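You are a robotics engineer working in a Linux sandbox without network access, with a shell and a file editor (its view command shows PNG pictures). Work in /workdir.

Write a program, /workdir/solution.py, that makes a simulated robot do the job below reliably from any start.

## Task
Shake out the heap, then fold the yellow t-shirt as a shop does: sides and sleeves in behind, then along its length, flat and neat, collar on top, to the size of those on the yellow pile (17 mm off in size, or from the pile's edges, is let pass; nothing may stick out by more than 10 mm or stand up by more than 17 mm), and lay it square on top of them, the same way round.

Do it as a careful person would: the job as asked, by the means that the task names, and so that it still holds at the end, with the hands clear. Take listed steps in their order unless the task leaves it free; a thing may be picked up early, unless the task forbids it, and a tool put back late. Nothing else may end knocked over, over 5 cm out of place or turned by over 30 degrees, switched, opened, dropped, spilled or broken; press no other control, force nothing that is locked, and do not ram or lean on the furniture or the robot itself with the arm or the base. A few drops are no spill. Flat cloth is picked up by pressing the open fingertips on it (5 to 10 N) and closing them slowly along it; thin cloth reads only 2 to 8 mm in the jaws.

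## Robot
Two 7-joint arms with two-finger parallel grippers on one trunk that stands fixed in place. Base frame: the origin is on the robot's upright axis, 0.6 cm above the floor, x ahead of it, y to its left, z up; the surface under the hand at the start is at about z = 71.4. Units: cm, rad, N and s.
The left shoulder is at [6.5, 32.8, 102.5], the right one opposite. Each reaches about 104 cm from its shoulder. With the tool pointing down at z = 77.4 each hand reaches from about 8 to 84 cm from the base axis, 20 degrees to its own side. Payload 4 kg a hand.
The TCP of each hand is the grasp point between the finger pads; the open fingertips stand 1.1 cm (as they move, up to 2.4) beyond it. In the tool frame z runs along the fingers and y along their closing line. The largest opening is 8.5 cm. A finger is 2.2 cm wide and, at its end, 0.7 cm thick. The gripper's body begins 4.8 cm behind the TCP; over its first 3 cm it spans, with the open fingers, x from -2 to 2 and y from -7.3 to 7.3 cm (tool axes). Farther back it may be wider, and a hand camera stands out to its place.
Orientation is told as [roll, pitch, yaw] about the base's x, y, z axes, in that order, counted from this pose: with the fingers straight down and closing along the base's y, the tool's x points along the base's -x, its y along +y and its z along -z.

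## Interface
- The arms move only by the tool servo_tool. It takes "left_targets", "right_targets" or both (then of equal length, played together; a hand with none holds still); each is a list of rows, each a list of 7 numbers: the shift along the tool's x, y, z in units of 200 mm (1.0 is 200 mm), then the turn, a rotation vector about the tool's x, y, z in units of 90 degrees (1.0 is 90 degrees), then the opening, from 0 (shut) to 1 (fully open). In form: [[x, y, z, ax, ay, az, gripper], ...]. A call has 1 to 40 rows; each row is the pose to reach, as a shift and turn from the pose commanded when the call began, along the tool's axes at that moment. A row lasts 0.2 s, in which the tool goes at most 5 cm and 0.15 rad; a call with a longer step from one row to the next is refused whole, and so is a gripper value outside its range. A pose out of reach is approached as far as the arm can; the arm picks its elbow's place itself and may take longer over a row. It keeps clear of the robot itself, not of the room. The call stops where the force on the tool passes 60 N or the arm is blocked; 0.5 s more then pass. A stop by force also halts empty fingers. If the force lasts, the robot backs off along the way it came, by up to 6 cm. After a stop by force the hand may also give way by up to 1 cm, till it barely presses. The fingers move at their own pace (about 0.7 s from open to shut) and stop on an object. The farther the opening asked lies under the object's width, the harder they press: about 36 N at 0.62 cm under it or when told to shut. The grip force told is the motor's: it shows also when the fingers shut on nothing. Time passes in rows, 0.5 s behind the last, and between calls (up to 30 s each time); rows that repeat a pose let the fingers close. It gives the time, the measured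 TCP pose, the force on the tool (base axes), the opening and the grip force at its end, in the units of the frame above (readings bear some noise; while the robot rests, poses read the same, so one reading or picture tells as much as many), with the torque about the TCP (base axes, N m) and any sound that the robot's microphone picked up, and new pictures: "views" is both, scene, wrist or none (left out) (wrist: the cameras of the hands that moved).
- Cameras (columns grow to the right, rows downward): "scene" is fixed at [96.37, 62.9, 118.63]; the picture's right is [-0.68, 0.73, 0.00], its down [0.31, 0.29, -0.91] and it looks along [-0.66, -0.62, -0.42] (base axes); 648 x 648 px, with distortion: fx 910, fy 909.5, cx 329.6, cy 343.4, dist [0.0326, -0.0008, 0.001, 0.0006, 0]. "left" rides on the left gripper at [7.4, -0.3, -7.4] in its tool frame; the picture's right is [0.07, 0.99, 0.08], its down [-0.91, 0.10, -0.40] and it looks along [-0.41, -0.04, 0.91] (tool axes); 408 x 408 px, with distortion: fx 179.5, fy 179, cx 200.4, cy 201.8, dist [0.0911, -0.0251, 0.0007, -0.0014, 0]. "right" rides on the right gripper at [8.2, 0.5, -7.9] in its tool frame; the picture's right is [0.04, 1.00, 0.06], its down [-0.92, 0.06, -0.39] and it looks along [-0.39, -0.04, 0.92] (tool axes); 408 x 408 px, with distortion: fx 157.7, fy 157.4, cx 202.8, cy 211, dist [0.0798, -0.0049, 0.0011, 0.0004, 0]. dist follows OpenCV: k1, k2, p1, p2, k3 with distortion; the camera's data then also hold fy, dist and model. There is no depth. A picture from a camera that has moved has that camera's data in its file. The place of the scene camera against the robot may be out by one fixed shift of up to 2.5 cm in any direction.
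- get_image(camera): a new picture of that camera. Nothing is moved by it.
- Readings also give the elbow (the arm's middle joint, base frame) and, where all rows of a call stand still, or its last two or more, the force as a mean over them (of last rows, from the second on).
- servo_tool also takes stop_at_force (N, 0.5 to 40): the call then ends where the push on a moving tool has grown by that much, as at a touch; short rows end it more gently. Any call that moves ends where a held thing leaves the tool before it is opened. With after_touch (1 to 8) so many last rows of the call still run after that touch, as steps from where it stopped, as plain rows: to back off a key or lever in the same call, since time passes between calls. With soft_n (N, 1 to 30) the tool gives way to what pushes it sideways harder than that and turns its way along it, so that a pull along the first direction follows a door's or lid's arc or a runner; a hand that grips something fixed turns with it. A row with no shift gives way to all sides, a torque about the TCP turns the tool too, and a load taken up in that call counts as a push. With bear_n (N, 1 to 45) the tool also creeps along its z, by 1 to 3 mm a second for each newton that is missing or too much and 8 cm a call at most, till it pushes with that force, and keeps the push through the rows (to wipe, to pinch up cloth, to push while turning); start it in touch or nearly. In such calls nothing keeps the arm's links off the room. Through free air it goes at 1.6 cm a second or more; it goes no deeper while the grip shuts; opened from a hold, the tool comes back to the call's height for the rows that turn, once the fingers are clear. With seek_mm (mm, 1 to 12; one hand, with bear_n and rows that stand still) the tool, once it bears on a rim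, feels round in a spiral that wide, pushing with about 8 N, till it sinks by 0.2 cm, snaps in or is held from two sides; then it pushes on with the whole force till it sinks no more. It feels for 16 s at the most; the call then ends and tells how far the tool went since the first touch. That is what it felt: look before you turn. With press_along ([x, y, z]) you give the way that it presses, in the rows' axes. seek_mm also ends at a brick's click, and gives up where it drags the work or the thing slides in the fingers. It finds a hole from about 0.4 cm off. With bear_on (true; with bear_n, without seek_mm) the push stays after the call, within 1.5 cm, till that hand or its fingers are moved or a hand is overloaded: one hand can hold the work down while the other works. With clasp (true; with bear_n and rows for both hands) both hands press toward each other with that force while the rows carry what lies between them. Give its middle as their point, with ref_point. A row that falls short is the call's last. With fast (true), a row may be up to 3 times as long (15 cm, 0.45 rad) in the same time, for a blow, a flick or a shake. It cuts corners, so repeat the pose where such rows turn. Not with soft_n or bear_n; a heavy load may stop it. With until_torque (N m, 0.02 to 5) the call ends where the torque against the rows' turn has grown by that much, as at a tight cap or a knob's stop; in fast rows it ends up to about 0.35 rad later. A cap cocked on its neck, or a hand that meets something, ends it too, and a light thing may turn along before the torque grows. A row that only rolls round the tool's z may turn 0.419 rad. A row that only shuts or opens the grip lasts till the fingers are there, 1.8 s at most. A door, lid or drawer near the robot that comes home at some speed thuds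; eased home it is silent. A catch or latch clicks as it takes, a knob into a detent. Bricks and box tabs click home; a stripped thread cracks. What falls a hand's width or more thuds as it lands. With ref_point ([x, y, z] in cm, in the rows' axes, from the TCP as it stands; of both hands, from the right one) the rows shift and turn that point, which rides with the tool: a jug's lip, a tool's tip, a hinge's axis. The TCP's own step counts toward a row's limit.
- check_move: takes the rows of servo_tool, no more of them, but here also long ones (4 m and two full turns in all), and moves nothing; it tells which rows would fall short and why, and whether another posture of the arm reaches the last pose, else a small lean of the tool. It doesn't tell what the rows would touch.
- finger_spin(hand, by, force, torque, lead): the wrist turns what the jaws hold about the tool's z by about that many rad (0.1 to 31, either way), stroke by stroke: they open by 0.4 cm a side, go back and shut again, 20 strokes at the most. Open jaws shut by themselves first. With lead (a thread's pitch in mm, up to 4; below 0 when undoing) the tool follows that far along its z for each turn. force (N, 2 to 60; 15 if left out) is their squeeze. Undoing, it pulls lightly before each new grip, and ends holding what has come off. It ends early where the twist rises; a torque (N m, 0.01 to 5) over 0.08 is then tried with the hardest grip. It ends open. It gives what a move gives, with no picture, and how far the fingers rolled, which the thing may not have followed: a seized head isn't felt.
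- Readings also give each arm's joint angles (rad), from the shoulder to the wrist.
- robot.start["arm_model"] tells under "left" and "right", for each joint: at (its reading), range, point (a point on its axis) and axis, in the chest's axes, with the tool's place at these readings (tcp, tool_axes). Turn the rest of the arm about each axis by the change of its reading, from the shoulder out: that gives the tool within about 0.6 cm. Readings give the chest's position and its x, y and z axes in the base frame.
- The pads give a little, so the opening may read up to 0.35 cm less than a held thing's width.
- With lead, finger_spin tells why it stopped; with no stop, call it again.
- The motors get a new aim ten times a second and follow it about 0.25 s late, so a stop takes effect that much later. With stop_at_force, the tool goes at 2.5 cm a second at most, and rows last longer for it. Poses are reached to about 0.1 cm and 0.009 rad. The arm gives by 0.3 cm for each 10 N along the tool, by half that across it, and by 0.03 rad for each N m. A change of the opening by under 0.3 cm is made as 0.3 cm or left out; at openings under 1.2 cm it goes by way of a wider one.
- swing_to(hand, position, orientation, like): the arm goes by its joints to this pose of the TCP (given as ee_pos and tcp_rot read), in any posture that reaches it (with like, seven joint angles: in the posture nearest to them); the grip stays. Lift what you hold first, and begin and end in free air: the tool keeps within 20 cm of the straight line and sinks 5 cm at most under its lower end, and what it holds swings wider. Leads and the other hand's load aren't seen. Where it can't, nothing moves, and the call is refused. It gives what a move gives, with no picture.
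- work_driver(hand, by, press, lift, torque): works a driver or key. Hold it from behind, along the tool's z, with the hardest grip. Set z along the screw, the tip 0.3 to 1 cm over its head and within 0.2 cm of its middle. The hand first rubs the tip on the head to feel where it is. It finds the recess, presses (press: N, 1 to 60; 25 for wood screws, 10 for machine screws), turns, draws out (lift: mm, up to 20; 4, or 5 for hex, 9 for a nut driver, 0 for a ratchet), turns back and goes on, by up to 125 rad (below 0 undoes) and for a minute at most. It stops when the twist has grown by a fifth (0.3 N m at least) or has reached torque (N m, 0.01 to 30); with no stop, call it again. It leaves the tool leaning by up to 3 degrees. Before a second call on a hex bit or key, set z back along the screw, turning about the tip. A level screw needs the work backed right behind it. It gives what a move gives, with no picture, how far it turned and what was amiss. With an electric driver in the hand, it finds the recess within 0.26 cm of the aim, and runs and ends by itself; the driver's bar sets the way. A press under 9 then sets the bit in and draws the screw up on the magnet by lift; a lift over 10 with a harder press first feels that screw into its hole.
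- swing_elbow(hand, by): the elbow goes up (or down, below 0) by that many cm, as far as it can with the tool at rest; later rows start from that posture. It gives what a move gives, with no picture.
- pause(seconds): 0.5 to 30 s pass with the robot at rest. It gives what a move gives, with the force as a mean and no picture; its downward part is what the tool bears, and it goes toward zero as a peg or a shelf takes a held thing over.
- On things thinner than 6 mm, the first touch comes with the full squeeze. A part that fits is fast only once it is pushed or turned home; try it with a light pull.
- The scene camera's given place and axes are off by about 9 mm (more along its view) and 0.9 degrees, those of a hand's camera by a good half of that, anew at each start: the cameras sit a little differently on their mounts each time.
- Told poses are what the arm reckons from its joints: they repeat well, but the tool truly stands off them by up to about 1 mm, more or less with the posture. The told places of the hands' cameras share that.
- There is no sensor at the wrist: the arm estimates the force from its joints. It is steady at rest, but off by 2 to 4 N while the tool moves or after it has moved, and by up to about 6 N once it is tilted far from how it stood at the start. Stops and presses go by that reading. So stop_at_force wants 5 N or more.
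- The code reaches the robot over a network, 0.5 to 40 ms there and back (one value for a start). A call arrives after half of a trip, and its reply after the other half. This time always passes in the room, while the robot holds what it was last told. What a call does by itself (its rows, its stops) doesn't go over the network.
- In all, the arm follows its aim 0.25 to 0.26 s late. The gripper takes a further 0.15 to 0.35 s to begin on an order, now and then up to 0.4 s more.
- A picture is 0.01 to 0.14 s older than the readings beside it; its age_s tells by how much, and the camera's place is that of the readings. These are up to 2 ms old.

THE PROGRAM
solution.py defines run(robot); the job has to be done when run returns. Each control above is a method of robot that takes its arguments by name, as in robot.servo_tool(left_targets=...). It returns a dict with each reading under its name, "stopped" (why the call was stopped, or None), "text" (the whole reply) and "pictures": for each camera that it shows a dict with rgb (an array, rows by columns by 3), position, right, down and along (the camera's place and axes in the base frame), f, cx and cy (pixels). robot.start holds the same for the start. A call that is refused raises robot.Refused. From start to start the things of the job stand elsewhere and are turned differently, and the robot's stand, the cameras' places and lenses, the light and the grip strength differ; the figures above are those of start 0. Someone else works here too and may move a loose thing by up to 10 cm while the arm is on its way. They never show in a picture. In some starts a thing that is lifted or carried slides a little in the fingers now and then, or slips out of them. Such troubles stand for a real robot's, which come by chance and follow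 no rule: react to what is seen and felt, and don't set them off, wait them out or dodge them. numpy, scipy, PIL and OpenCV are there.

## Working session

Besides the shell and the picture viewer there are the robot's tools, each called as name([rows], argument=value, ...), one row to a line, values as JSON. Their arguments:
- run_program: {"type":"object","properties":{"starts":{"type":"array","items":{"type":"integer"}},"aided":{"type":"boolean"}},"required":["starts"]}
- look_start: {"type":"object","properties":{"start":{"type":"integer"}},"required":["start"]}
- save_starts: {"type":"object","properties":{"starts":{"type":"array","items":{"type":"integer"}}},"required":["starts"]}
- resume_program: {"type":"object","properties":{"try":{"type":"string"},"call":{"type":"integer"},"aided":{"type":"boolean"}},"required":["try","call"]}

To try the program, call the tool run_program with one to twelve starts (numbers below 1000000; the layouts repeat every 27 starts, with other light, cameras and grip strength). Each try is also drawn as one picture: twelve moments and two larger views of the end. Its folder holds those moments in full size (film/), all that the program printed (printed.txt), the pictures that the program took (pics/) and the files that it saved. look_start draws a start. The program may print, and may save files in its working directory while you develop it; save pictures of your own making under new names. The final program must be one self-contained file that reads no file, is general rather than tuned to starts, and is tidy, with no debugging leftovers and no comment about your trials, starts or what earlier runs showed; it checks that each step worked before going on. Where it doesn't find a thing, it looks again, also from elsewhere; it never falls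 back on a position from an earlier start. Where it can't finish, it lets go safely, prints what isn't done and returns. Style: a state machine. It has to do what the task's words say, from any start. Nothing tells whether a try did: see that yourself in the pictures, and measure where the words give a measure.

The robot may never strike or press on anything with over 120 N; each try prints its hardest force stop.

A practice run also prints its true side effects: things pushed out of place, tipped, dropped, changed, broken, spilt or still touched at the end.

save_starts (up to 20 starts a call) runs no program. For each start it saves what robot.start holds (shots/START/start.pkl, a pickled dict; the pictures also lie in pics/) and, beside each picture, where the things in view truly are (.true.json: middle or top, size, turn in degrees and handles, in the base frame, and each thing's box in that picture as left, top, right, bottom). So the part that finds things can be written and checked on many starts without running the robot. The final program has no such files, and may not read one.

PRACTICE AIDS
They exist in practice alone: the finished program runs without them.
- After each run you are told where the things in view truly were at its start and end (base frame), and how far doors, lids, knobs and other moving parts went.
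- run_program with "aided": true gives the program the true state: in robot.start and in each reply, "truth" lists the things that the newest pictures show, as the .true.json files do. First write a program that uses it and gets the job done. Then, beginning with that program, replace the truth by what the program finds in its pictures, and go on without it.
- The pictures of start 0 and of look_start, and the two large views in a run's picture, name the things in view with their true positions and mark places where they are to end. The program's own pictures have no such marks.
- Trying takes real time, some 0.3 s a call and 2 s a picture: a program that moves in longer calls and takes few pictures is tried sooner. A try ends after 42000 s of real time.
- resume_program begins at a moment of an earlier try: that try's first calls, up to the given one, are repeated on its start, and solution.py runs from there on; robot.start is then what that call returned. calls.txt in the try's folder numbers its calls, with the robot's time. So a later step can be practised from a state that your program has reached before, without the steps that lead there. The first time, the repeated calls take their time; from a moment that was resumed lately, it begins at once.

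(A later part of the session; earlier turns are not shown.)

View /workdir/view/a.png

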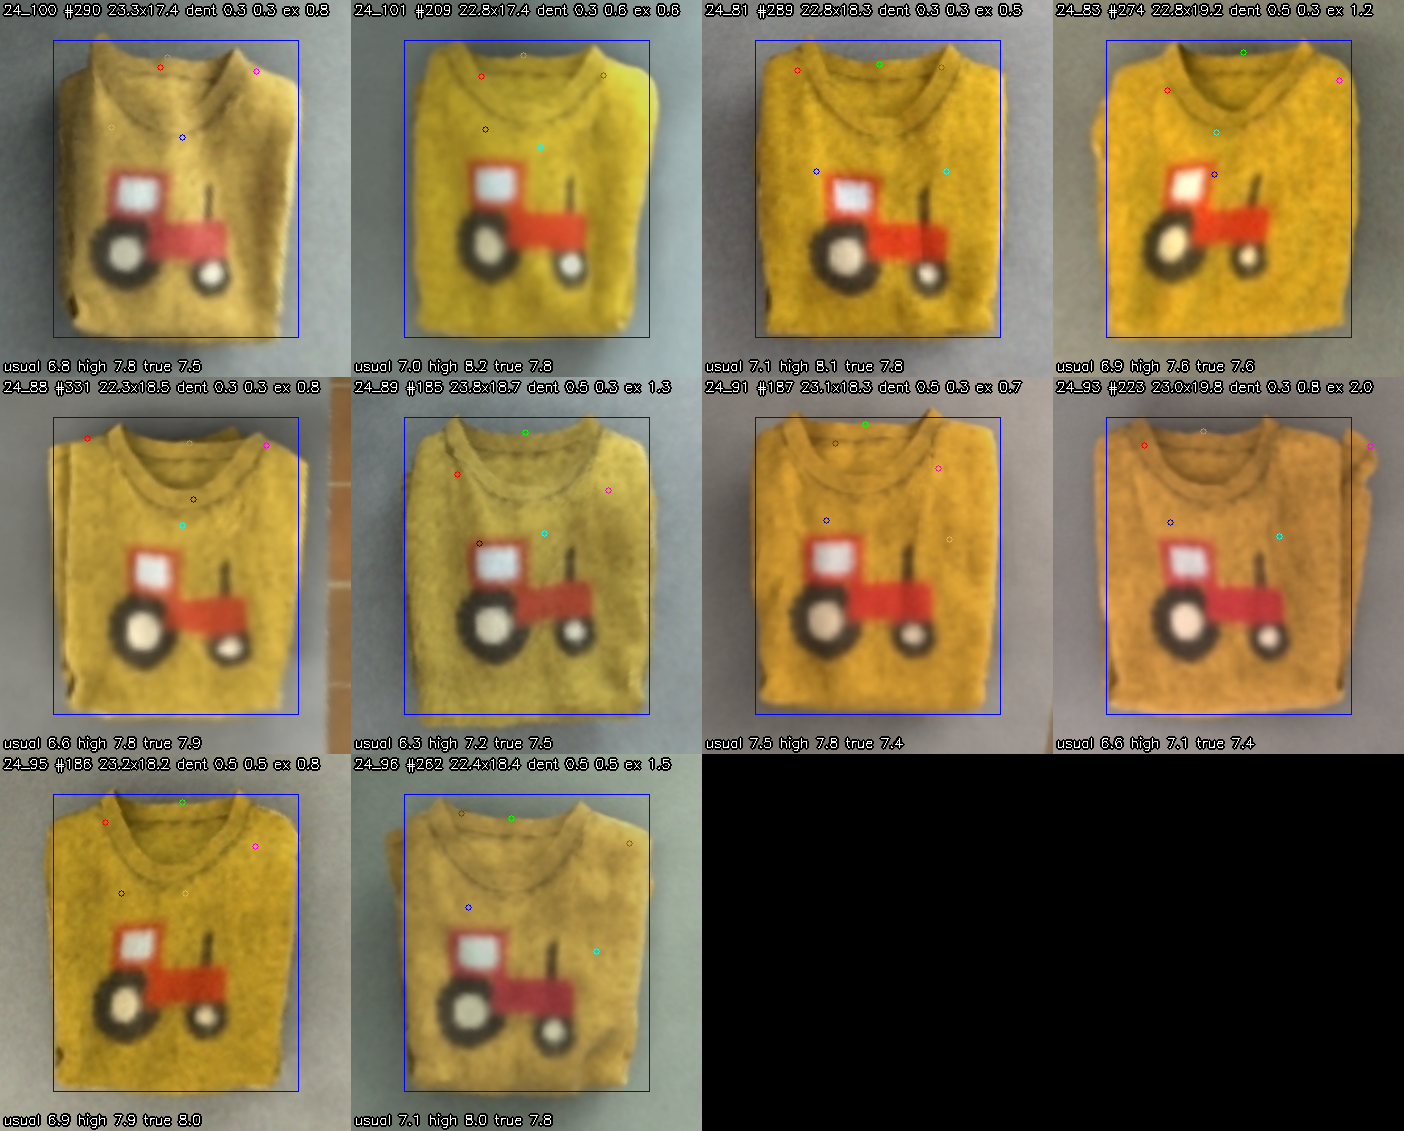

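```bash
cd /workdir && for f in runs/0{17,18,19,20,21,22,23,24}_start*/log.txt; do s=${f#*start}; s=${s%%/*}; echo "$((s%27)) ${f:5:3} $s $(grep -c 'STATE pick_up' $f) picks $(grep -c 'STATE lift_by_hem' $f) hems $(grep -c 'STATE check' $f) checks $(grep DONE $f) $(grep -o 't=[0-9.]*' $f | tail -1) $(grep -o 'real=[0-9.]*' $f | tail -1) $(grep -E '^[a-z_]+: ' $f | cut -c1-50 | tr '\n' ';')"; done 2>/dev/null | sort -n; grep -n -A22 '#129 ' runs/024_start86/log.txt | cut -c1-420
```

```text
0 018 0 0 picks 1 hems 0 checks  t= real=2097 fold_first_side: the first side is out of reach;
0 023 54 0 picks 1 hems 1 checks DONE True t=395.4 real=4097 
0 024 81 2 picks 2 hems 1 checks DONE True t=524.3 real=5121 fold_first_side: the first side doesn't lie neatly;
1 018 1 0 picks 1 hems 0 checks  t=599.2 real=4905 smooth_sleeves: a hand didn't get to its place;sort_out: the shirt wouldn't come to lie neatly;
1 023 55 0 picks 2 hems 1 checks DONE False t=585.0 real=5764 stack: the fold isn't neat;take_back: the shirt didn't lie neatly on the pile;
2 017 2 0 picks 0 hems 1 checks  t= real=838 
2 023 56 0 picks 1 hems 1 checks DONE True t=586.8 real=6080 
2 024 83 1 picks 4 hems 1 checks DONE True t=482.0 real=5005 
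3 018 3 0 picks 1 hems 0 checks  t=472.4 real=3918 smooth_sleeves: a hand didn't get to its place;sort_out: the shirt wouldn't come to lie neatly;
3 023 57 0 picks 1 hems 1 checks DONE False t=582.1 real=6349 take_back: the shirt didn't lie neatly on the pile;
4 019 31 0 picks 4 hems 1 checks DONE False t=735.3 real=6419 spread: the cloth slipped out of a hand;shake_out: the cloth slipped out of a hand;take_back: the shirt didn't lie neatly on the pile;sort_out: the shirt wouldn't come to lie neatly;
5 018 5 0 picks 4 hems 0 checks  t=537.2 real=4455 lift_by_hem: a hand didn't get to its place;sort_out: the shirt wouldn't come to lie neatly;
5 023 59 0 picks 2 hems 0 checks DONE False t=566.3 real=5746 stack: the fold isn't neat;
5 024 86 3 picks 3 hems 0 checks DONE False t=562.8 real=5693 lift_by_hem: a hand didn't get to its place;spread: the cloth slipped out of a hand;
6 018 6 0 picks 1 hems 1 checks  t= real=2887 
6 023 60 0 picks 1 hems 1 checks DONE True t=337.0 real=3381 
7 018 7 0 picks 1 hems 0 checks  t= real=3095 fold_first_side: the first side doesn't lie neatly;
7 023 61 0 picks 3 hems 0 checks DONE False t=524.9 real=5190 
7 024 88 3 picks 3 hems 1 checks DONE True t=609.0 real=5845 
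8 019 35 0 picks 2 hems 1 checks DONE False t=715.5 real=6371 fold_second_side: the second side doesn't lie neat;take_back: the shirt didn't lie neatly on the pile;sort_out: the shirt wouldn't come to lie neatly;
8 024 89 1 picks 1 hems 1 checks DONE True t=328.9 real=3476 
9 019 36 0 picks 1 hems 1 checks DONE True t=378.6 real=3402 
9 020 36 0 picks 0 hems 1 checks  t=363.5 real=315 
9 021 36 0 picks 0 hems 1 checks  t=364.2 real=324 
9 022 36 0 picks 0 hems 1 checks  t=363.0 real=335 
10 018 10 0 picks 1 hems 1 checks  t= real=3415 
10 023 64 0 picks 2 hems 1 checks DONE False t=618.6 real=6337 fold_length: a pinch took no cloth;take_back: the shirt didn't lie neatly on the pile;
10 024 91 1 picks 1 hems 1 checks DONE True t=352.3 real=3566 
11 019 11 0 picks 4 hems 0 checks DONE False t=594.5 real=5230 fold_second_side: a hand didn't get to its place;lift_by_hem: a hand didn't get to its place;sort_out: the shirt wouldn't come to lie neatly;
12 023 66 0 picks 4 hems 0 checks DONE False t=556.2 real=5461 
12 024 93 2 picks 3 hems 1 checks DONE False t=549.8 real=5546 take_back: the shirt didn't lie neatly on the pile;
13 018 13 0 picks 3 hems 0 checks  t=524.6 real=4081 sort_out: the shirt wouldn't come to lie neatly;
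13 023 67 0 picks 1 hems 1 checks DONE True t=385.3 real=4007 
14 018 14 0 picks 1 hems 0 checks  t= real=2980 draw_from_edge: the fold isn't neat;
14 024 95 1 picks 1 hems 1 checks DONE True t=340.4 real=3440 
15 019 15 0 picks 2 hems 2 checks DONE True t=862.0 real=7507 take_back: the shirt didn't lie neatly on the pile;
15 024 96 2 picks 1 hems 1 checks DONE True t=467.5 real=4923 spread: the cloth slipped out of a hand;
16 019 16 0 picks 4 hems 1 checks DONE False t=734.2 real=6547 take_back: the shirt didn't lie neatly on the pile;sort_out: the shirt wouldn't come to lie neatly;
17 018 17 0 picks 2 hems 0 checks  t=450.7 real=3909 smooth_sleeves: a hand didn't get to its place;sort_out: the shirt wouldn't come to lie neatly;
18 019 18 0 picks 2 hems 0 checks DONE False t=669.1 real=6167 lift_by_hem: a hand didn't get to its place;shake_out: a hand didn't get to its place;shake_out: a hand didn't get to its place;lift_by_tips: a pinch took no cloth;lift_by_tips: a pinch took no cloth;sort_out: the shirt wouldn't come to lie neatly;
19 019 19 0 picks 1 hems 0 checks DONE False t=694.6 real=6471 spread: the cloth slipped out of a hand;sort_out: the shirt wouldn't come to lie neatly;
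19 024 100 2 picks 4 hems 1 checks DONE True t=542.7 real=5465 
20 018 20 0 picks 1 hems 0 checks  t=571.3 real=4754 smooth_sleeves: a hand didn't get to its place;sort_out: the shirt wouldn't come to lie neatly;
20 023 74 0 picks 1 hems 1 checks DONE True t=376.6 real=3929 
20 024 101 1 picks 1 hems 1 checks DONE True t=361.7 real=3827 
21 018 21 0 picks 4 hems 0 checks  t= real=3584 smooth_sleeves: a hand didn't get to its place;smooth_sleeves: a hand didn't get to its place;sort_out: the shirt wouldn't come to lie neatly;
21 023 75 0 picks 2 hems 0 checks DONE False t=521.6 real=5285 stack: the fold isn't neat;
21 024 102 2 picks 5 hems 0 checks DONE False t=575.6 real=5296 fold_first_side: the first side doesn't lie neatly;stack: the fold isn't neat;
22 019 22 0 picks 1 hems 1 checks DONE True t=565.6 real=5279 
23 019 23 0 picks 2 hems 0 checks DONE False t=612.4 real=5319 sort_out: the shirt wouldn't come to lie neatly;
24 019 24 0 picks 1 hems 1 checks DONE False t=846.5 real=7506 spread: the cloth slipped out of a hand;take_back: the shirt didn't lie neatly on the pile;sort_out: the shirt wouldn't come to lie neatly;
25 019 25 0 picks 2 hems 1 checks DONE True t=420.4 real=3503 
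189:   #129 get_image  {'camera': 'scene'} t= real=2046
190-      truth [[75.5, -40.3, 73.4], [46.0, -35.1, 72.8], [46.8, -4.3, 66.3], [89.5, -10.8, 73.2]] neck [68.2, 2.8, 72.8] open 0.92 top 74.6 
191-STATE sort_out 129
192-   #130 servo_tool l11 r11 {'fast': True} t=250.1 real=2056 | l [47.29, 42.5, 106.67] F[1.5, 0.0, -0.4] o=2.51 | r [54.81, -21.02, 126.65] F[-0.4, -0.1, 0.3] o=8.53
193-POSTURE right [2.904, -0.623, 1.648, 0.644, 0.916, 2.056, -0.92]
194-   #131 swing_to  {'hand': 'right'} t=258.3 real=2062 | r [54.85, -20.93, 126.88] F[-0.4, 0.4, 0.7] o=8.53
195-   #132 pause  {'seconds': 0.5} t=259.3 real=2063 | l [47.31, 42.51, 106.66] F[1.2, 0.2, 0.4] o=2.51 | r [54.84, -20.94, 126.91] F[-0.4, 0.3, 0.7] o=8.53
196-   #133 get_image  {'camera': 'right'} t= real=2064
197-      truth [[75.5, -40.3, 73.4], [46.0, -35.1, 72.8], [46.8, -4.3, 66.3], [89.5, -10.8, 73.2]] neck [68.2, 2.8, 72.8] open 0.92 top 74.6 
198-   #134 get_image  {'camera': 'scene'} t= real=2065
199-      truth [[75.5, -40.3, 73.4], [46.0, -35.1, 72.8], [46.8, -4.3, 66.3], [89.5, -10.8, 73.2]] neck [68.2, 2.8, 72.8] open 0.92 top 74.6 
200-SEEN area 1400 hem 1.00 ink 0.0/0.0
201-   flat 0.97 up False rolled 0.5 off [15.2  20.57] -75.63613945411547
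202-STATE lift_by_hem 134
203-PLAN 0.91 20 ('right', array([80.03, -9.67, 72.87, -0.5 ,  0.25, -0.18]), array([-1.4 ,  0.05,  0.01]), array([-2.  , -0.11, -0.26])) ('left', array([55.01,  1.41, 72.54,  0.02,  0.  , -0.04]), array([-1.4 ,  0.04, -0.22]), array([-1.48,  0.57, -0.35]))
204-SIDEWAYS 1.5 False
205-PLAN 1.09 20 ('right', array([78.34, -5.83, 72.81, -0.3 ,  0.23, -0.11]), array([-1.32,  0.05,  0.01]), array([-2.  , -0.09, -0.22])) ('left', array([53.32, -1.7 , 72.81, -0.04,  0.25, -0.05]), array([-1.32,  0.05, -0.21]), array([-1.74,  0.49, -0.56]))
206-SIDEWAYS 1.7 False
207-PLAN 1.28 20 ('right', array([75.61, -3.21, 72.76, -0.37,  0.17, -0.1 ]), array([-1.24,  0.1 ,  0.01]), array([-2.27, -0.11, -0.13])) ('left', array([51.33, -3.67, 73.27,  0.16,  0.7 ,  0.08]), array([-1.24,  0.21, -0.63]), array([-1.74,  0.45, -1.03]))
208-SIDEWAYS 1.9 False
209-PLAN 2.04 20 ('right', array([ 40.49, -22.9 ,  72.81,  -1.67,   0.06,   0.25]), array([0.54, 0.65, 0.39]), array([-0.17, -0.09,  0.07])) ('left', array([ 68.09, -35.18,  73.27,  -0.62,   0.59,  -0.38]), array([0.54, 0.78, 0.2 ]), array([0.88, 1.16, 0.15]))
210-PLAN 0.89 20 ('left', array([ 47.55, -31.95,  72.76,  -1.49,   0.05,  -0.2 ]), array([-0.29,  1.21, -0.36]), array([-1.67,  0.07, -0.35])) ('right', array([ 74.88, -39.75,  72.54,   0.34,  -0.01,   0.03]), array([-0.29,  0.42,  0.19]), array([ 0.16, -0.01,  0.03]))
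211-SIDEWAYS -1.5 True
```

```bash
cd /workdir && sed -n '140,235p' runs/024_start86/log.txt | cut -c1-330; grep centre runs/024_start86/log.txt; python3 tools/both.py 024 86:96-145
```

```text
PLAN 0.91 20 ('right', array([80.03, -9.67, 72.87, -0.5 ,  0.25, -0.18]), array([-1.4 ,  0.05,  0.01]), array([-2.  , -0.11, -0.26])) ('left', array([55.01,  1.41, 72.54,  0.02,  0.  , -0.04]), array([-1.4 ,  0.04, -0.22]), array([-1.48,  0.57, -0.35]))
SIDEWAYS 1.5 False
PLAN 1.09 20 ('right', array([78.34, -5.83, 72.81, -0.3 ,  0.23, -0.11]), array([-1.32,  0.05,  0.01]), array([-2.  , -0.09, -0.22])) ('left', array([53.32, -1.7 , 72.81, -0.04,  0.25, -0.05]), array([-1.32,  0.05, -0.21]), array([-1.74,  0.49, -0.56]))
SIDEWAYS 1.7 False
PLAN 1.28 20 ('right', array([75.61, -3.21, 72.76, -0.37,  0.17, -0.1 ]), array([-1.24,  0.1 ,  0.01]), array([-2.27, -0.11, -0.13])) ('left', array([51.33, -3.67, 73.27,  0.16,  0.7 ,  0.08]), array([-1.24,  0.21, -0.63]), array([-1.74,  0.45, -1.03]))
SIDEWAYS 1.9 False
PLAN 2.04 20 ('right', array([ 40.49, -22.9 ,  72.81,  -1.67,   0.06,   0.25]), array([0.54, 0.65, 0.39]), array([-0.17, -0.09,  0.07])) ('left', array([ 68.09, -35.18,  73.27,  -0.62,   0.59,  -0.38]), array([0.54, 0.78, 0.2 ]), array([0.88, 1.16, 0.15]))
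PLAN 3.79 20 ('right', array([ 87.38, -11.02,  73.13,  -2.25,   0.32,   0.45]), array([-0.18,  0.52,  0.52]), array([ 1.99,  0.19, -0.52])) ('left', array([ 56.58, -12.92,  72.54,   0.52,   0.02,  -0.03]), array([-0.18,  0.24, -0.19]), array([-0.78,  0.16, -0.32]))
SIDEWAYS -1.5 True
   #101 servo_tool l9 r9 {'fast': True} t=175.5 real=1118 | l [56.59, -12.73, 90.69] F[-0.5, -1.3, 0.3] o=3.84 | r [86.57, -11.9, 89.99] F[1.4, -1.0, -1.6] o=3.69
   #102 servo_tool l6 r6  t=177.9 real=1144 | l [56.54, -12.76, 75.47] F[1.5, -0.7, 2.3] o=3.84 | r [86.44, -12.17, 75.49] F[-0.6, 1.0, 2.9] o=3.69
   #103 servo_tool r5 l5 {'bear_n': 8} t=179.4 real=1170 | l [56.58, -12.93, 75.08] F[0.4, -1.1, 6.3] o=3.88 | r [86.65, -11.97, 75.41] F[-2.3, -1.5, 6.0] o=3.72
   #104 servo_tool r6 l6  t=186.2 real=1301 | l [57.29, -14.1, 75.62] F[-0.2, 0.2, 1.2] o=0.31 | r [85.38, -10.97, 75.74] F[0.7, 1.7, 0.7] o=0.25
   #105 get_image  {'camera': 'scene'} t= real=1303
      truth [[56.5, -14.5, 74.3], [51.3, -39.8, 78.3], [45.9, -32.4, 73.2], [86.7, -9.6, 73.4]] neck [63.2, -12.7, 72.9] open 0.5 top 79.0 
   #106 servo_tool l19 r19 {'fast': True} t=191.0 real=1377 | l [50.64, -0.65, 123.04] F[0.8, -0.1, 1.6] o=0.31 | r [75.81, -11.66, 122.75] F[1.3, -0.3, -1.8] o=0.19
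   #107 get_image  {'camera': 'scene'} t= real=1378
      truth [[50.2, -0.4, 121.5], [47.7, 8.2, 91.8], [71.0, -9.9, 76.7], [76.5, -8.6, 120.3]] neck [84.2, -9.7, 98.8] open 0.15 top 121.9 
   #108 servo_tool l34 r34  t=199.1 real=1505 | l [41.81, -22.47, 75.86] F[0.8, -1.1, 2.3] o=0.31 | r [68.4, -32.57, 75.62] F[-0.2, 0.7, 1.5] o=0.19
   #109 get_image  {'camera': 'scene'} t= real=1506
      truth [[41.6, -22.4, 74.3], [51.7, -0.6, 64.5], [69.5, -11.1, 72.7], [68.6, -34.8, 73.3]] neck [81.6, -17.0, 73.1] open 0.68 top 75.8 
   #110 servo_tool l1 r1  t=200.4 real=1527 | l [41.81, -22.47, 75.86] F[0.5, -1.3, 2.0] o=2.48 | r [68.34, -32.6, 75.53] F[-1.6, -1.0, -0.1] o=2.48
   #111 servo_tool l4 r4  t=201.7 real=1543 | l [40.06, -23.29, 79.91] F[1.4, 0.4, 4.3] o=2.51 | r [69.14, -34.44, 79.47] F[-0.9, 0.2, -1.9] o=2.51
   #112 get_image  {'camera': 'scene'} t= real=1544
      truth [[40.6, -24.3, 73.5], [51.7, -0.5, 64.6], [69.5, -11.2, 72.7], [67.5, -36.3, 73.7]] neck [81.3, -17.7, 72.9] open 0.69 top 75.9 
STATE change_corners 112
   #113 servo_tool l13 r13 {'fast': True} t=205.8 real=1550 | l [47.11, 42.26, 107.06] F[2.1, 0.1, 1.9] o=2.51 | r [54.74, -20.82, 126.23] F[-0.4, 0.1, -0.8] o=8.53
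   #114 pause  {'seconds': 0.5} t=206.8 real=1551 | l [47.11, 42.26, 107.05] F[2.1, 0.1, 1.9] o=2.51 | r [54.74, -20.82, 126.24] F[-0.5, 0.1, -0.8] o=8.53
   #115 get_image  {'camera': 'right'} t= real=1552
      truth [[40.6, -24.3, 73.5], [51.7, -0.5, 64.6], [69.5, -11.2, 72.7], [67.5, -36.3, 73.7]] neck [81.3, -17.7, 72.9] open 0.69 top 75.9 
   #116 get_image  {'camera': 'scene'} t= real=1553
      truth [[40.6, -24.3, 73.5], [51.7, -0.5, 64.6], [69.5, -11.2, 72.7], [67.5, -36.3, 73.7]] neck [81.3, -17.7, 72.9] open 0.69 top 75.9 
STATE lift_by_hem 116
PLAN 2.05 20 ('right', array([ 40.38, -22.91,  72.81,  -1.72,   0.07,   0.24]), array([0.52, 0.66, 0.37]), array([-0.17, -0.09,  0.07])) ('left', array([ 66.52, -36.22,  73.27,  -0.67,   0.57,  -0.41]), array([0.52, 0.78, 0.18]), array([0.88, 1.16, 0.15]))
   #117 servo_tool l10 r10 {'fast': True} t=212.4 real=1559 | l [65.16, -35.28, 80.81] F[2.1, -2.3, 2.0] o=3.72 | r [40.24, -23.53, 81.34] F[-1.3, -0.1, 1.4] o=3.69
   #118 servo_tool l4 r4  t=213.7 real=1571 | l [64.87, -35.03, 75.29] F[1.7, -2.3, 3.0] o=3.72 | r [40.18, -23.65, 75.37] F[-0.2, -0.6, 0.9] o=3.69
   #119 servo_tool r5 l5 {'bear_n': 8} t=215.2 real=1592 | l [65.27, -35.41, 75.18] F[0.7, -2.6, 8.0] o=3.72 | r [40.15, -23.59, 75.16] F[0.6, -1.5, 8.8] o=3.72
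   #120 servo_tool r6 l6  t=223.4 real=1739 | l [66.15, -34.16, 75.53] F[1.6, -1.3, 1.3] o=0.25 | r [41.63, -23.76, 75.92] F[1.8, -0.9, -0.7] o=0.31
   #121 get_image  {'camera': 'scene'} t= real=1740
      truth [[41.6, -24.5, 74.5], [51.6, -0.4, 64.8], [69.5, -11.2, 72.7], [67.7, -36.3, 73.3]] neck [81.1, -18.2, 72.9] open 0.69 top 75.8 
   #122 servo_tool l21 r21 {'fast': True} t=232.4 real=1878 | l [57.32, 0.18, 122.94] F[-1.0, -2.1, 0.7] o=0.19 | r [45.26, -26.61, 122.85] F[0.7, 0.6, -0.5] o=0.28
   #123 get_image  {'camera': 'scene'} t= real=1879
      truth [[45.9, -25.3, 122.7], [42.1, -33.9, 94.3], [53.7, -9.3, 76.2], [59.7, 0.3, 121.1]] neck [53.7, 4.3, 97.6] open 0.17 top 123.5 
   #124 servo_tool l5 r5 {'fast': True} t=235.6 real=1912 | l [57.28, 0.18, 122.97] F[0.1, -3.2, -1.3] o=0.19 | r [45.2, -26.65, 122.88] F[0.9, 0.1, -0.7] o=0.28
   #125 servo_tool l33 r33  t=242.9 real=2006 | l [84.49, -12.25, 75.26] F[-1.7, -4.6, 1.2] o=0.19 | r [74.33, -38.1, 75.74] F[-0.5, -1.3, 1.5] o=0.28
   #126 get_image  {'camera': 'scene'} t= real=2007
      truth [[75.3, -38.2, 74.5], [45.6, -35.5, 72.8], [46.6, -5.0, 65.6], [88.0, -12.5, 73.8]] neck [67.5, 2.1, 73.4] open 0.88 top 75.5 
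   #127 servo_tool l1 r1  t=244.0 real=2024 | l [84.5, -12.34, 75.46] F[0.1, -3.5, 3.3] o=2.48 | r [74.39, -38.14, 75.77] F[-0.1, -0.6, -0.3] o=2.48
   #128 servo_tool l5 r5  t=245.7 real=2045 | l [86.36, -11.49, 79.13] F[-0.7, -4.5, -1.0] o=2.51 | r [75.01, -39.97, 79.7] F[0.8, 0.1, 1.1] o=2.48
   #129 get_image  {'camera': 'scene'} t= real=2046
      truth [[75.5, -40.3, 73.4], [46.0, -35.1, 72.8], [46.8, -4.3, 66.3], [89.5, -10.8, 73.2]] neck [68.2, 2.8, 72.8] open 0.92 top 74.6 
STATE sort_out 129
   #130 servo_tool l11 r11 {'fast': True} t=250.1 real=2056 | l [47.29, 42.5, 106.67] F[1.5, 0.0, -0.4] o=2.51 | r [54.81, -21.02, 126.65] F[-0.4, -0.1, 0.3] o=8.53
POSTURE right [2.904, -0.623, 1.648, 0.644, 0.916, 2.056, -0.92]
   #131 swing_to  {'hand': 'right'} t=258.3 real=2062 | r [54.85, -20.93, 126.88] F[-0.4, 0.4, 0.7] o=8.53
   #132 pause  {'seconds': 0.5} t=259.3 real=2063 | l [47.31, 42.51, 106.66] F[1.2, 0.2, 0.4] o=2.51 | r [54.84, -20.94, 126.91] F[-0.4, 0.3, 0.7] o=8.53
   #133 get_image  {'camera': 'right'} t= real=2064
      truth [[75.5, -40.3, 73.4], [46.0, -35.1, 72.8], [46.8, -4.3, 66.3], [89.5, -10.8, 73.2]] neck [68.2, 2.8, 72.8] open 0.92 top 74.6 
   #134 get_image  {'camera': 'scene'} t= real=2065
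      truth [[75.5, -40.3, 73.4], [46.0, -35.1, 72.8], [46.8, -4.3, 66.3], [89.5, -10.8, 73.2]] neck [68.2, 2.8, 72.8] open 0.92 top 74.6 
SEEN area 1400 hem 1.00 ink 0.0/0.0
   flat 0.97 up False rolled 0.5 off [15.2  20.57] -75.63613945411547
STATE lift_by_hem 134
PLAN 0.91 20 ('right', array([80.03, -9.67, 72.87, -0.5 ,  0.25, -0.18]), array([-1.4 ,  0.05,  0.01]), array([-2.  , -0.11, -0.26])) ('left', array([55.01,  1.41, 72.54,  0.02,  0.  , -0.04]), array([-1.4 ,  0.04, -0.22]), array([-1.48,  0.57, -0.35]))
SIDEWAYS 1.5 False
PLAN 1.09 20 ('right', array([78.34, -5.83, 72.81, -0.3 ,  0.23, -0.11]), array([-1.32,  0.05,  0.01]), array([-2.  , -0.09, -0.22])) ('left', array([53.32, -1.7 , 72.81, -0.04,  0.25, -0.05]), array([-1.32,  0.05, -0.21]), array([-1.74,  0.49, -0.56]))
SIDEWAYS 1.7 False
PLAN 1.28 20 ('right', array([75.61, -3.21, 72.76, -0.37,  0.17, -0.1 ]), array([-1.24,  0.1 ,  0.01]), array([-2.27, -0.11, -0.13])) ('left', array([51.33, -3.67, 73.27,  0.16,  0.7 ,  0.08]), array([-1.24,  0.21, -0.63]), array([-1.74,  0.45, -1.03]))
SIDEWAYS 1.9 False
PLAN 2.04 20 ('right', array([ 40.49, -22.9 ,  72.81,  -1.67,   0.06,   0.25]), array([0.54, 0.65, 0.39]), array([-0.17, -0.09,  0.07])) ('left', array([ 68.09, -35.18,  73.27,  -0.62,   0.59,  -0.38]), array([0.54, 0.78, 0.2 ]), array([0.88, 1.16, 0.15]))
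PLAN 0.89 20 ('left', array([ 47.55, -31.95,  72.76,  -1.49,   0.05,  -0.2 ]), array([-0.29,  1.21, -0.36]), array([-1.67,  0.07, -0.35])) ('right', array([ 74.88, -39.75,  72.54,   0.34,  -0.01,   0.03]), array([-0.29,  0.42,  0.19]), array([ 0.16, -0.01,  0.03]))
SIDEWAYS -1.5 True
   #135 servo_tool l9 r9 {'fast': True} t=277.5 real=2092 | l [47.56, -31.26, 87.34] F[1.8, 0.4, 1.5] o=3.6 | r [74.94, -39.81, 88.0] F[-0.5, 0.6, -0.1] o=3.72
   #136 servo_tool l6 r6  t=280.0 real=2108 | l [47.35, -31.26, 75.45] F[2.2, 0.9, 1.9] o=3.6 | r [74.86, -39.77, 75.7] F[0.2, 0.1, 1.5] o=3.72
   #137 servo_tool l5 r5 {'bear_n': 8} t=281.5 real=2128 | l [47.49, -31.46, 75.2] F[2.4, 2.8, 7.1] o=3.63 | r [74.9, -39.8, 74.98] F[-0.7, -0.6, 6.0] o=3.75
   #138 servo_tool l6 r6  t=288.8 real=2236 | l [48.91, -31.3, 75.67] F[2.0, 0.1, 2.3] o=0.4 | r [74.32, -38.39, 75.61] F[0.9, 0.0, -1.2] o=0.28
   #139 get_image  {'camera': 'scene'} t= real=2237
      truth [[75.0, -38.2, 74.3], [47.5, -34.4, 73.1], [46.7, -4.4, 66.6], [89.5, -10.8, 73.3]] neck [68.2, 2.8, 72.8] open 0.9 top 74.9 
   #140 servo_tool l18 r18 {'fast': True} t=294.1 real=2356 | l [45.78, -26.64, 88.37] F[0.7, -3.2, -0.3] o=0.4 | r [74.97, -32.12, 89.25] F[0.2, -1.2, -0.8] o=0.28 left hand out of reach, approached as far as the arm can: row 10 (row 10: the arm would meet the robot's body; short by 0.4 cm and 0.052 rad)
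lift_by_hem: a hand didn't get to its place
STATE recover 140
   #141 servo_tool r1  t=295.4 real=2388 | r [75.01, -32.13, 89.33] F[1.5, 0.9, 1.1] o=4.5
   #142 servo_tool l1 r1  t=296.1 real=2400 | l [45.77, -26.65, 88.36] F[0.3, -3.4, -0.2] o=0.4 | r [75.01, -32.12, 89.32] F[1.6, 0.9, 1.1] o=4.5
   #143 servo_tool r7 {'fast': True} t=299.2 real=2440 | r [37.12, -61.29, 106.84] F[-0.3, -1.6, 1.0] o=4.5
   #144 servo_tool l18 {'fast': True} t=303.6 real=2498 | l [66.56, -19.53, 85.74] F[1.1, -0.4, 3.3] o=0.4
   #145 servo_tool l1 r1  t=305.7 real=2526 | l [66.34, -19.39, 84.77] F[-0.6, -0.8, 2.8] o=4.53 | r [37.0, -61.34, 106.81] F[0.5, -1.6, -0.4] o=4.5
STATE sort_out 145
   #146 servo_tool l9 r9 {'fast': True} t=309.1 real=2536 | l [47.06, 42.4, 107.14] F[-1.3, -0.3, 1.2] o=4.53 | r [54.99, -21.33, 127.05] F[-1.5, -0.7, -0.2] o=8.49
   #147 pause  {'seconds': 0.5} t=310.1 real=2537 | l [47.07, 42.39, 107.13] F[-1.3, -0.3, 1.2] o=4.53 | r [54.98, -21.33, 127.06] F[-1.3, -0.6, -0.1] o=8.49
   #148 get_image  {'camera': 'right'} t= real=2537
      truth [[60.6, -21.1, 73.9], [66.3, -23.3, 76.8], [66.9, -24.2, 72.7], [77.3, -19.9, 72.8]] neck [59.5, -12.8, 72.8] open 0.2 top 81.8 
   #149 get_image  {'camera': 'scene'} t= real=2538
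      truth [[60.6, -21.1, 73.9], [66.3, -23.3, 76.8], [66.9, -24.2, 72.7], [77.3, -19.9, 72.8]] neck [59.5, -12.8, 72.8] open 0.2 top 81.8 
SEEN area 302 hem 0.00 ink 0.0/0.0
STATE pick_up 149
   #150 servo_tool l7 r7 {'fast': True} t=313.5 real=2541 | l [47.01, 42.71, 107.13] F[-0.1, -0.2, 0.4] o=4.53 | r [76.53, -20.17, 91.1] F[0.9, -0.1, 0.5] o=4.19
centre [ 66.94 -19.96] [23.32  1.56] z 72.57447895180971 pile [ 43.77 -45.6 ] -5.182922822744694 76.56828308363895 place [39.    5.56] 11.459155902616475
```

View /workdir/view/a.png

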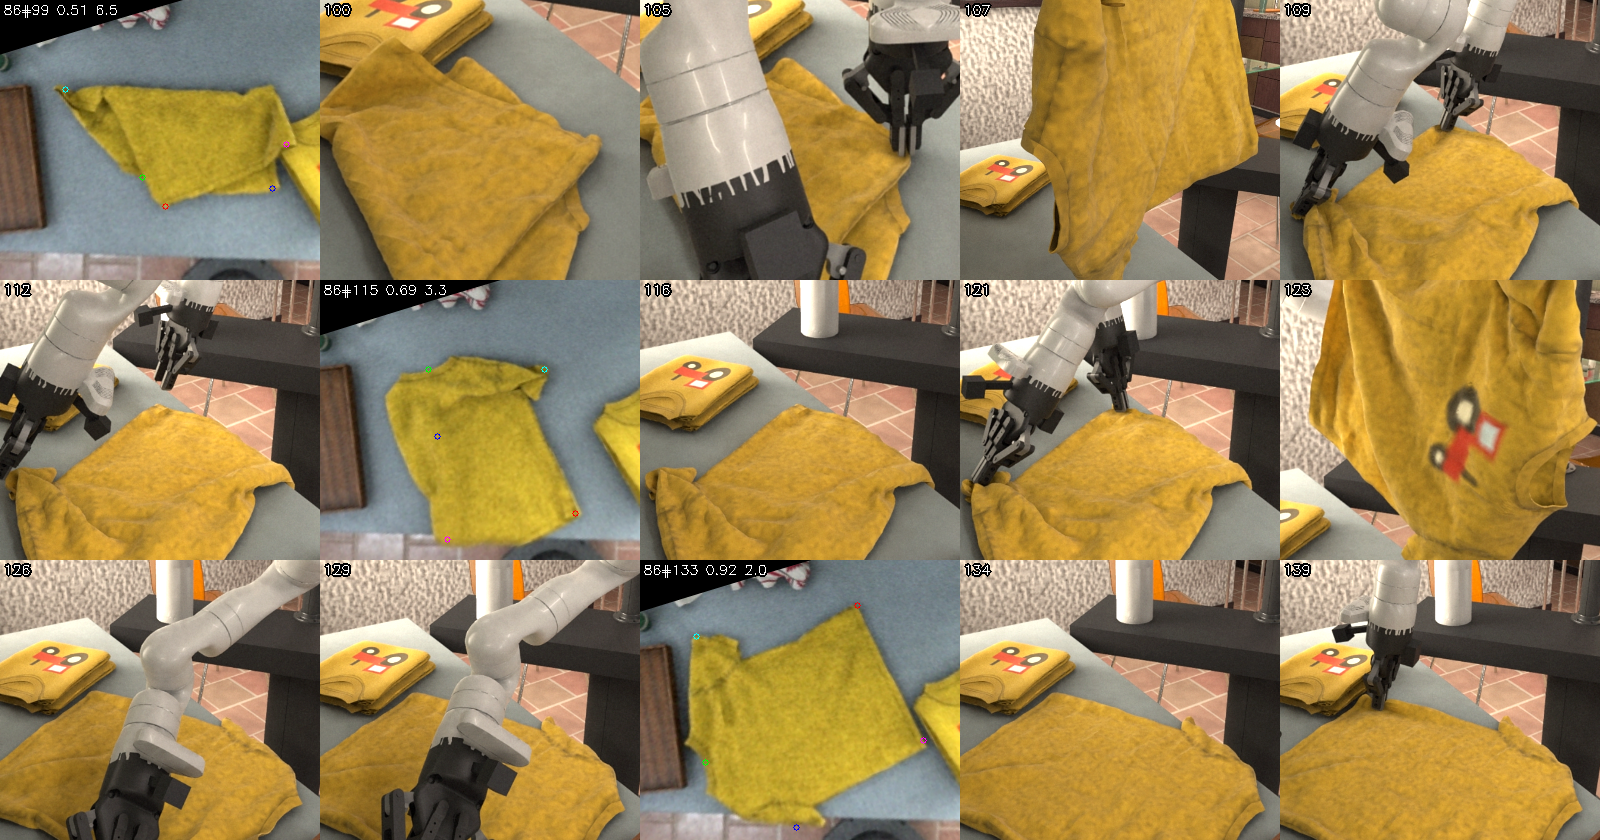

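```bash
cd /workdir && grep -h -o "out of reach.*" runs/0{1[6-9],2}*/log.txt | sed -E 's/[0-9.]+/N/g' | sort | uniq -c | sort -rn | head -20; grep "robot's body" runs/0*/log.txt | cut -c1-330 | head -20; cat tools/harn.py; cat tools/mock.py
```

```text
     16 out of reach, approached as far as the arm can: row N (row N: joint N at its end (N is at the shoulder); short by N cm and N rad)
      3 out of reach, approached as far as the arm can: row N (row N: the arm would meet the other arm; short by N cm and N rad)
      2 out of reach, approached as far as the arm can: row N (row N: joint N, N at its end (N is at the shoulder); short by N cm and N rad)
      1 out of reach, approached as far as the arm can: row N (row N: the arm would meet the robot's body; short by N cm and N rad)
      1 out of reach, approached as far as the arm can: row N (row N: the arm would meet the other arm; short by N cm and N rad) stops so far: N, the hardest at N N
      1 out of reach
runs/024_start86/log.txt:   #140 servo_tool l18 r18 {'fast': True} t=294.1 real=2356 | l [45.78, -26.64, 88.37] F[0.7, -3.2, -0.3] o=0.4 | r [74.97, -32.12, 89.25] F[0.2, -1.2, -0.8] o=0.28 left hand out of reach, approached as far as the arm can: row 10 (row 10: the arm would meet the robot's body; short by 0.4 cm and 0.052 rad
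exec(open('/workdir/tools/tops.py').read())
import pickle as _pickle, os as _os
src=open('/workdir/exp/dev.py').read(); exec(src[src.index('def restore'):]); exec(open('/workdir/exp/lib.py').read())
RUNS={int(r.split('start')[1]):os.path.basename(r) for r in glob.glob('/workdir/runs/007*')+glob.glob('/workdir/runs/012*')+glob.glob('/workdir/runs/mock*')}
def bench(run):
    class R: start=pickle.load(open(f'/workdir/shots/{int(run.split("start")[1])%27}/start.pkl','rb'))
    b=Folding(R); restore(b,run); t=b.table
    t.clear=t.grid.depth(t.free|(t.edge.into(t.grid.points)[...,0]<2.5)); b.place=b.choose_place()
    for h in HANDS: b.at[h]=b.parked(h,b.centre)
    return b
"""Kinematic stand-in for the robot with a flat drawn scene; only for finding slips in the code."""
import pickle,json,sys,os,runpy,numpy as np,cv2,time
from scipy.spatial.transform import Rotation as Rot
def hd(a): return np.array([np.cos(a),np.sin(a)])
def tf(o,a,P): return np.array(o[:2])+np.array(P,float)@np.array([hd(a),hd(a+np.pi/2)])
def rect(l,w): return np.array([[1,1],[1,-1],[-1,-1],[-1,1]])*[l/2,w/2]
HALF=[(0,0),(0,15.85),(25.8,15.85),(25,20.2),(32.6,24.5),(40,13.4),(43.5,5.2),(42.4,0)]
TEE=np.array(HALF+[(x,-y) for x,y in HALF[-2:0:-1]])-[21.5,0]
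class Mock:
    class Refused(Exception): pass
    def __init__(s,start,S):
        s.S=S; s.start=d=pickle.load(open(f'/workdir/shots/{start}/start.pkl','rb'))
        L=json.load(open('/workdir/tools/layouts.json'))[str(start%27)]; s.L=L; s.z=L['z']
        s.p={h:np.array(d[h+'_ee_pos']) for h in('left','right')}; s.R={h:Rot.from_euler('xyz',d[h+'_tcp_rot']).as_matrix()*[-1,1,-1] for h in s.p}; s.g={h:1. for h in s.p}
        s.t=0; s.arm={h:S['Arm'](d['arm_model'][h],np.array(d['chest position'])) for h in s.p}
        s.cloth=[tf(L['heap'],0,[hd(a)*(9+2*np.sin(3*a)) for a in np.arange(0,6.2,.3)])]; s.corners=s.cloth[0][:4]; s.face=None; s.on_release=None; s.rays={}; s.warn=[]
    def flat(s,o,a,face=False):
        s.cloth=[tf(o,a,TEE)]; s.corners=s.cloth[0][[1,-1,-4,4]]; s.face=(tf(o,a,[9,0]),a) if face else None
    def reply(s,**k):
        o=dict(stopped=None,text='',time=round(s.t,1),pictures={})
        d=s.p['left']-s.p['right']; T=max(0,np.linalg.norm(d)-40)*2*(s.g['left']+s.g['right']<.02)
        for h in s.p:
            o[h+'_ee_pos']=s.p[h].round(2).tolist(); o[h+'_tcp_rot']=Rot.from_matrix(s.R[h]*[-1,1,-1]).as_euler('xyz').round(3).tolist()
            o[h+'_contact_force']=((1 if h=='right' else -1)*T*d/np.linalg.norm(d)).round(1).tolist(); o[h+'_opening']=round(max(.3,s.g[h]*8.5),2); o[h+'_grasp_force']=0; o[h+'_joint angles']=[.4]*7
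        return o
    def aspose(s,h):
        m=object.__new__(s.S['Motion']); m.reading=s.reply(); m.arm=s.arm; return m,m.measured(h)
    def servo_tool(s,**k):
        R={h:np.array(k[h+'_targets']) for h in s.p if h+'_targets' in k}; n={len(r) for r in R.values()}; assert len(n)==1 and 1<=min(n)<=40
        json.dumps(k); f=3 if k.get('fast') else 1; p0=dict(s.p); R0=dict(s.R)
        for i in range(min(n)):
            for h,r in R.items():
                p=p0[h]+R0[h]@r[i,:3]*20; Q=R0[h]@Rot.from_rotvec(r[i,3:6]*np.pi/2).as_matrix()
                if np.linalg.norm(p-s.p[h])>5*f or Rot.from_matrix(Q.T@s.R[h]).magnitude()>.15*f or not 0<=r[i,6]<=1: s.p=p0; s.R=R0; s.warn.append('REFUSED step'); raise s.Refused('step too long')
                if s.g[h]<.01 and r[i,6]>.1 and s.on_release: s.on_release(s,h)
                s.p[h],s.R[h],s.g[h]=p,Q,r[i,6]
            P={h:s.aspose(h)[1] for h in s.p}; m=s.aspose('left')[0]; m.at=P
            for h in R:
                q=s.arm[h].joints(P[h]); W=np.linalg.norm(s.p[h]-31*s.R[h][:,2]-s.arm[h].shoulder)
                if (q is None and not 25<W<73.3) or (q is not None and (np.abs(q)>s.arm[h].limits+.02).any()): s.warn.append(f'reach {h} t={s.t:.1f} {P[h].round(2)} {W:.1f} {q}')
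                if P[h][2]<s.z-1: s.warn.append(f'low {h} {P[h]}')
            if m.clearance(P)<0: s.warn.append(f'clash t={s.t:.1f} {m.clearance(P):.1f}')
            s.t+=.2
        if 'bear_n' in k:
            for h in R:
                P=s.aspose(h)[1]; dz=s.S['fingertips'](P)[:,2].min()-s.z
                if dz<3: s.p[h]=s.p[h]-s.R[h][:,2]*dz/s.R[h][2,2]
        s.t+=.5; return s.reply()
    def swing_to(s,hand,position,orientation,like=None):
        s.p[hand]=np.array(position); s.R[hand]=Rot.from_euler('xyz',orientation).as_matrix()*[-1,1,-1]; s.t+=5; return s.reply()
    def pause(s,seconds): s.t+=seconds; return s.reply()
    def get_image(s,camera):
        h=camera; p=dict(s.start['pictures'][h]); R0=Rot.from_euler('xyz',s.start[h+'_tcp_rot']).as_matrix()*[-1,1,-1]; M=s.R[h]@R0.T
        p['position']=s.p[h]+M@(p['position']-s.start[h+'_ee_pos'])
        for a in('right','down','along'): p[a]=M@p[a]
        K=np.array([[p['f'],0,p['cx']],[0,p['fy'],p['cy']],[0,0,1]])
        if h not in s.rays: s.rays[h]=cv2.undistortPoints(np.indices((408,408))[::-1].reshape(2,-1).T[:,None].astype('f8').copy(),K,p['dist']).reshape(408,408,2)
        r=s.rays[h][...,:1]*p['right']+s.rays[h][...,1:]*p['down']+p['along']; L=s.L
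        im=np.zeros((408,408,3),'f4')+(150,110,90)
        def layer(z,shapes):
            T=np.zeros((1100,1600,4),'u1')
            for P,c in shapes: cv2.fillPoly(T,[np.round(((np.array(P)+[0,110])*7)[:,::-1]*8).astype('i4')],(*c,255),shift=3)
            X=p['position']+r*((z-p['position'][2])/np.minimum(r[...,2:],-1e-3))
            o=cv2.remap(cv2.blur(T,(3,3)),((X[...,1]+110)*7).astype('f4'),(X[...,0]*7).astype('f4'),cv2.INTER_LINEAR).astype('f4')
            im[:]=im*(1-o[...,3:]/255)+o[...,:3]*(1+.05*np.sin(X[...,:1]*3.1+2*np.sin(X[...,1:2]*.9))*np.sin(X[...,1:2]*2.7+2*np.sin(X[...,:1]*.7))*(z>s.z+2))
        C=lambda c,r:[np.array(c)+r*hd(a) for a in np.arange(0,6.28,.2)]
        def prt(o,a): return [(tf(o,a,P),c) for P,c in((rect(3.5,4.3)+(-.5,2.35),(190,50,40)),(rect(2.8,6.5)+(-3.7,-2),(190,50,40)),(C((-5,3),2.8),(50,45,40)),(C((-6.1,-3.6),1.9),(50,45,40)),(C((-5,3),1.3),(200,200,195)),(C((-6.1,-3.6),.75),(200,200,195)),(rect(2.1,2.7)+(-.5,2.35),(190,200,210)))]
        Y=(175,140,55); E=L['edge']
        layer(s.z,[(tf(E,E[2],rect(70,124)+(35,0)),(125,125,125)),(tf(L['tray'],E[2],rect(28.4,27.4)),(110,70,55)),(tf(L['tray'],E[2],rect(16,26)+(36,-24)),(220,190,180))])
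        layer(s.z+.5,[(P,Y) for P in s.cloth]+(prt(*s.face) if s.face else []))
        pl=L['pile']; layer(s.z+3.7,[(tf(pl,pl[2],rect(21.4,18)),Y)]+prt(pl,pl[2]))
        p['rgb']=np.clip(im+np.random.randn(408,408,3),0,255).astype('u1')
        c3=np.c_[s.corners,[s.z]*4].round(1).tolist()
        return dict(stopped=None,text='taken',pictures={h:p},truth=[dict(name='yellow t-shirt',own_corners=c3,neck=c3[0],lies_open=0,top_z=0,centre=c3[0])])
    def state(s,b,name):
        last=getattr(s,'last',None); s.last=name; s.trace=getattr(s,'trace',[])+[name]; a=s.L['edge'][2]
        tips={h:(s.p[h]+2.4*s.R[h][:,2])[:2] for h in s.p}; mid=(tips['left']+tips['right'])/2
        if last=='spread':
            T=TEE.copy(); T[:,0]=np.minimum(T[:,0],10); s.cloth=[tf(mid-9*hd(a),a,T)]; s.face=None; s.lifts=0
        if last=='lift_by_hem' and name in('sort_out','change_corners'):
            s.lifts+=1; s.pose=(b.laid.out((21.5,0)),b.laid.angle); s.flat(*s.pose,face=s.lifts==1); s.T=TEE.copy()
        def later(T):
            s.T=T
            def rel(s,h): s.cloth=[tf(*s.pose,s.T)]
            s.on_release=rel
        s.on_release=None
        if name.endswith('_side'):
            T=s.T.copy(); k=1 if 'first' in name else -1; T[T[:,1]==13.4*k,0]=20.1; T[:,1]=k*np.minimum(k*T[:,1],8.7); later(T)
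            if k>0:
                p0=s.pose
                def rel(s,h): s.pose=(p0[0]+0*hd(p0[1]+np.pi/2),p0[1]); s.cloth=[tf(*s.pose,s.T)]
                s.on_release=rel
        if name=='fold_length':
            T=s.T.copy(); T[:,0]=np.maximum(T[:,0],-.2); later(T)
        if name=='check': s.cloth=[]
def one(st):
    d=f'/tmp/mock/{st}'; os.system(f'rm -rf {d}'); os.makedirs(d); os.chdir(d); os.environ['START']=str(st)
    S=runpy.run_path('/workdir/solution.py'); m=Mock(st,S); t0=time.time()
    try: S['run'](m)
    except Exception as e:
        import traceback; m.warn.insert(0,traceback.format_exc()[-330:])
    L=open('log.txt').read().split('\n')
    return ' '.join([str(st),'t=%.0f cpu=%.0f'%(m.t,time.time()-t0),m.trace[-1],str(len(m.trace))]+[l[5:12] if l[0]=='P' else l[5:13] if l[:5]=='SIDE ' else l for l in L if l.startswith(('PLAN','SIDE sl')) or (': ' in l and l[0]!=' ')])[:250]+''.join('\n    '+w[:700] for w in m.warn[::max(1,len(m.warn)//2)][:3])
if __name__=='__main__':
    import multiprocessing as mp
    with mp.Pool(min(os.cpu_count(),8)) as P:
        for r in P.imap(one,list(map(int,sys.argv[1:]))): print(r,flush=True)
```

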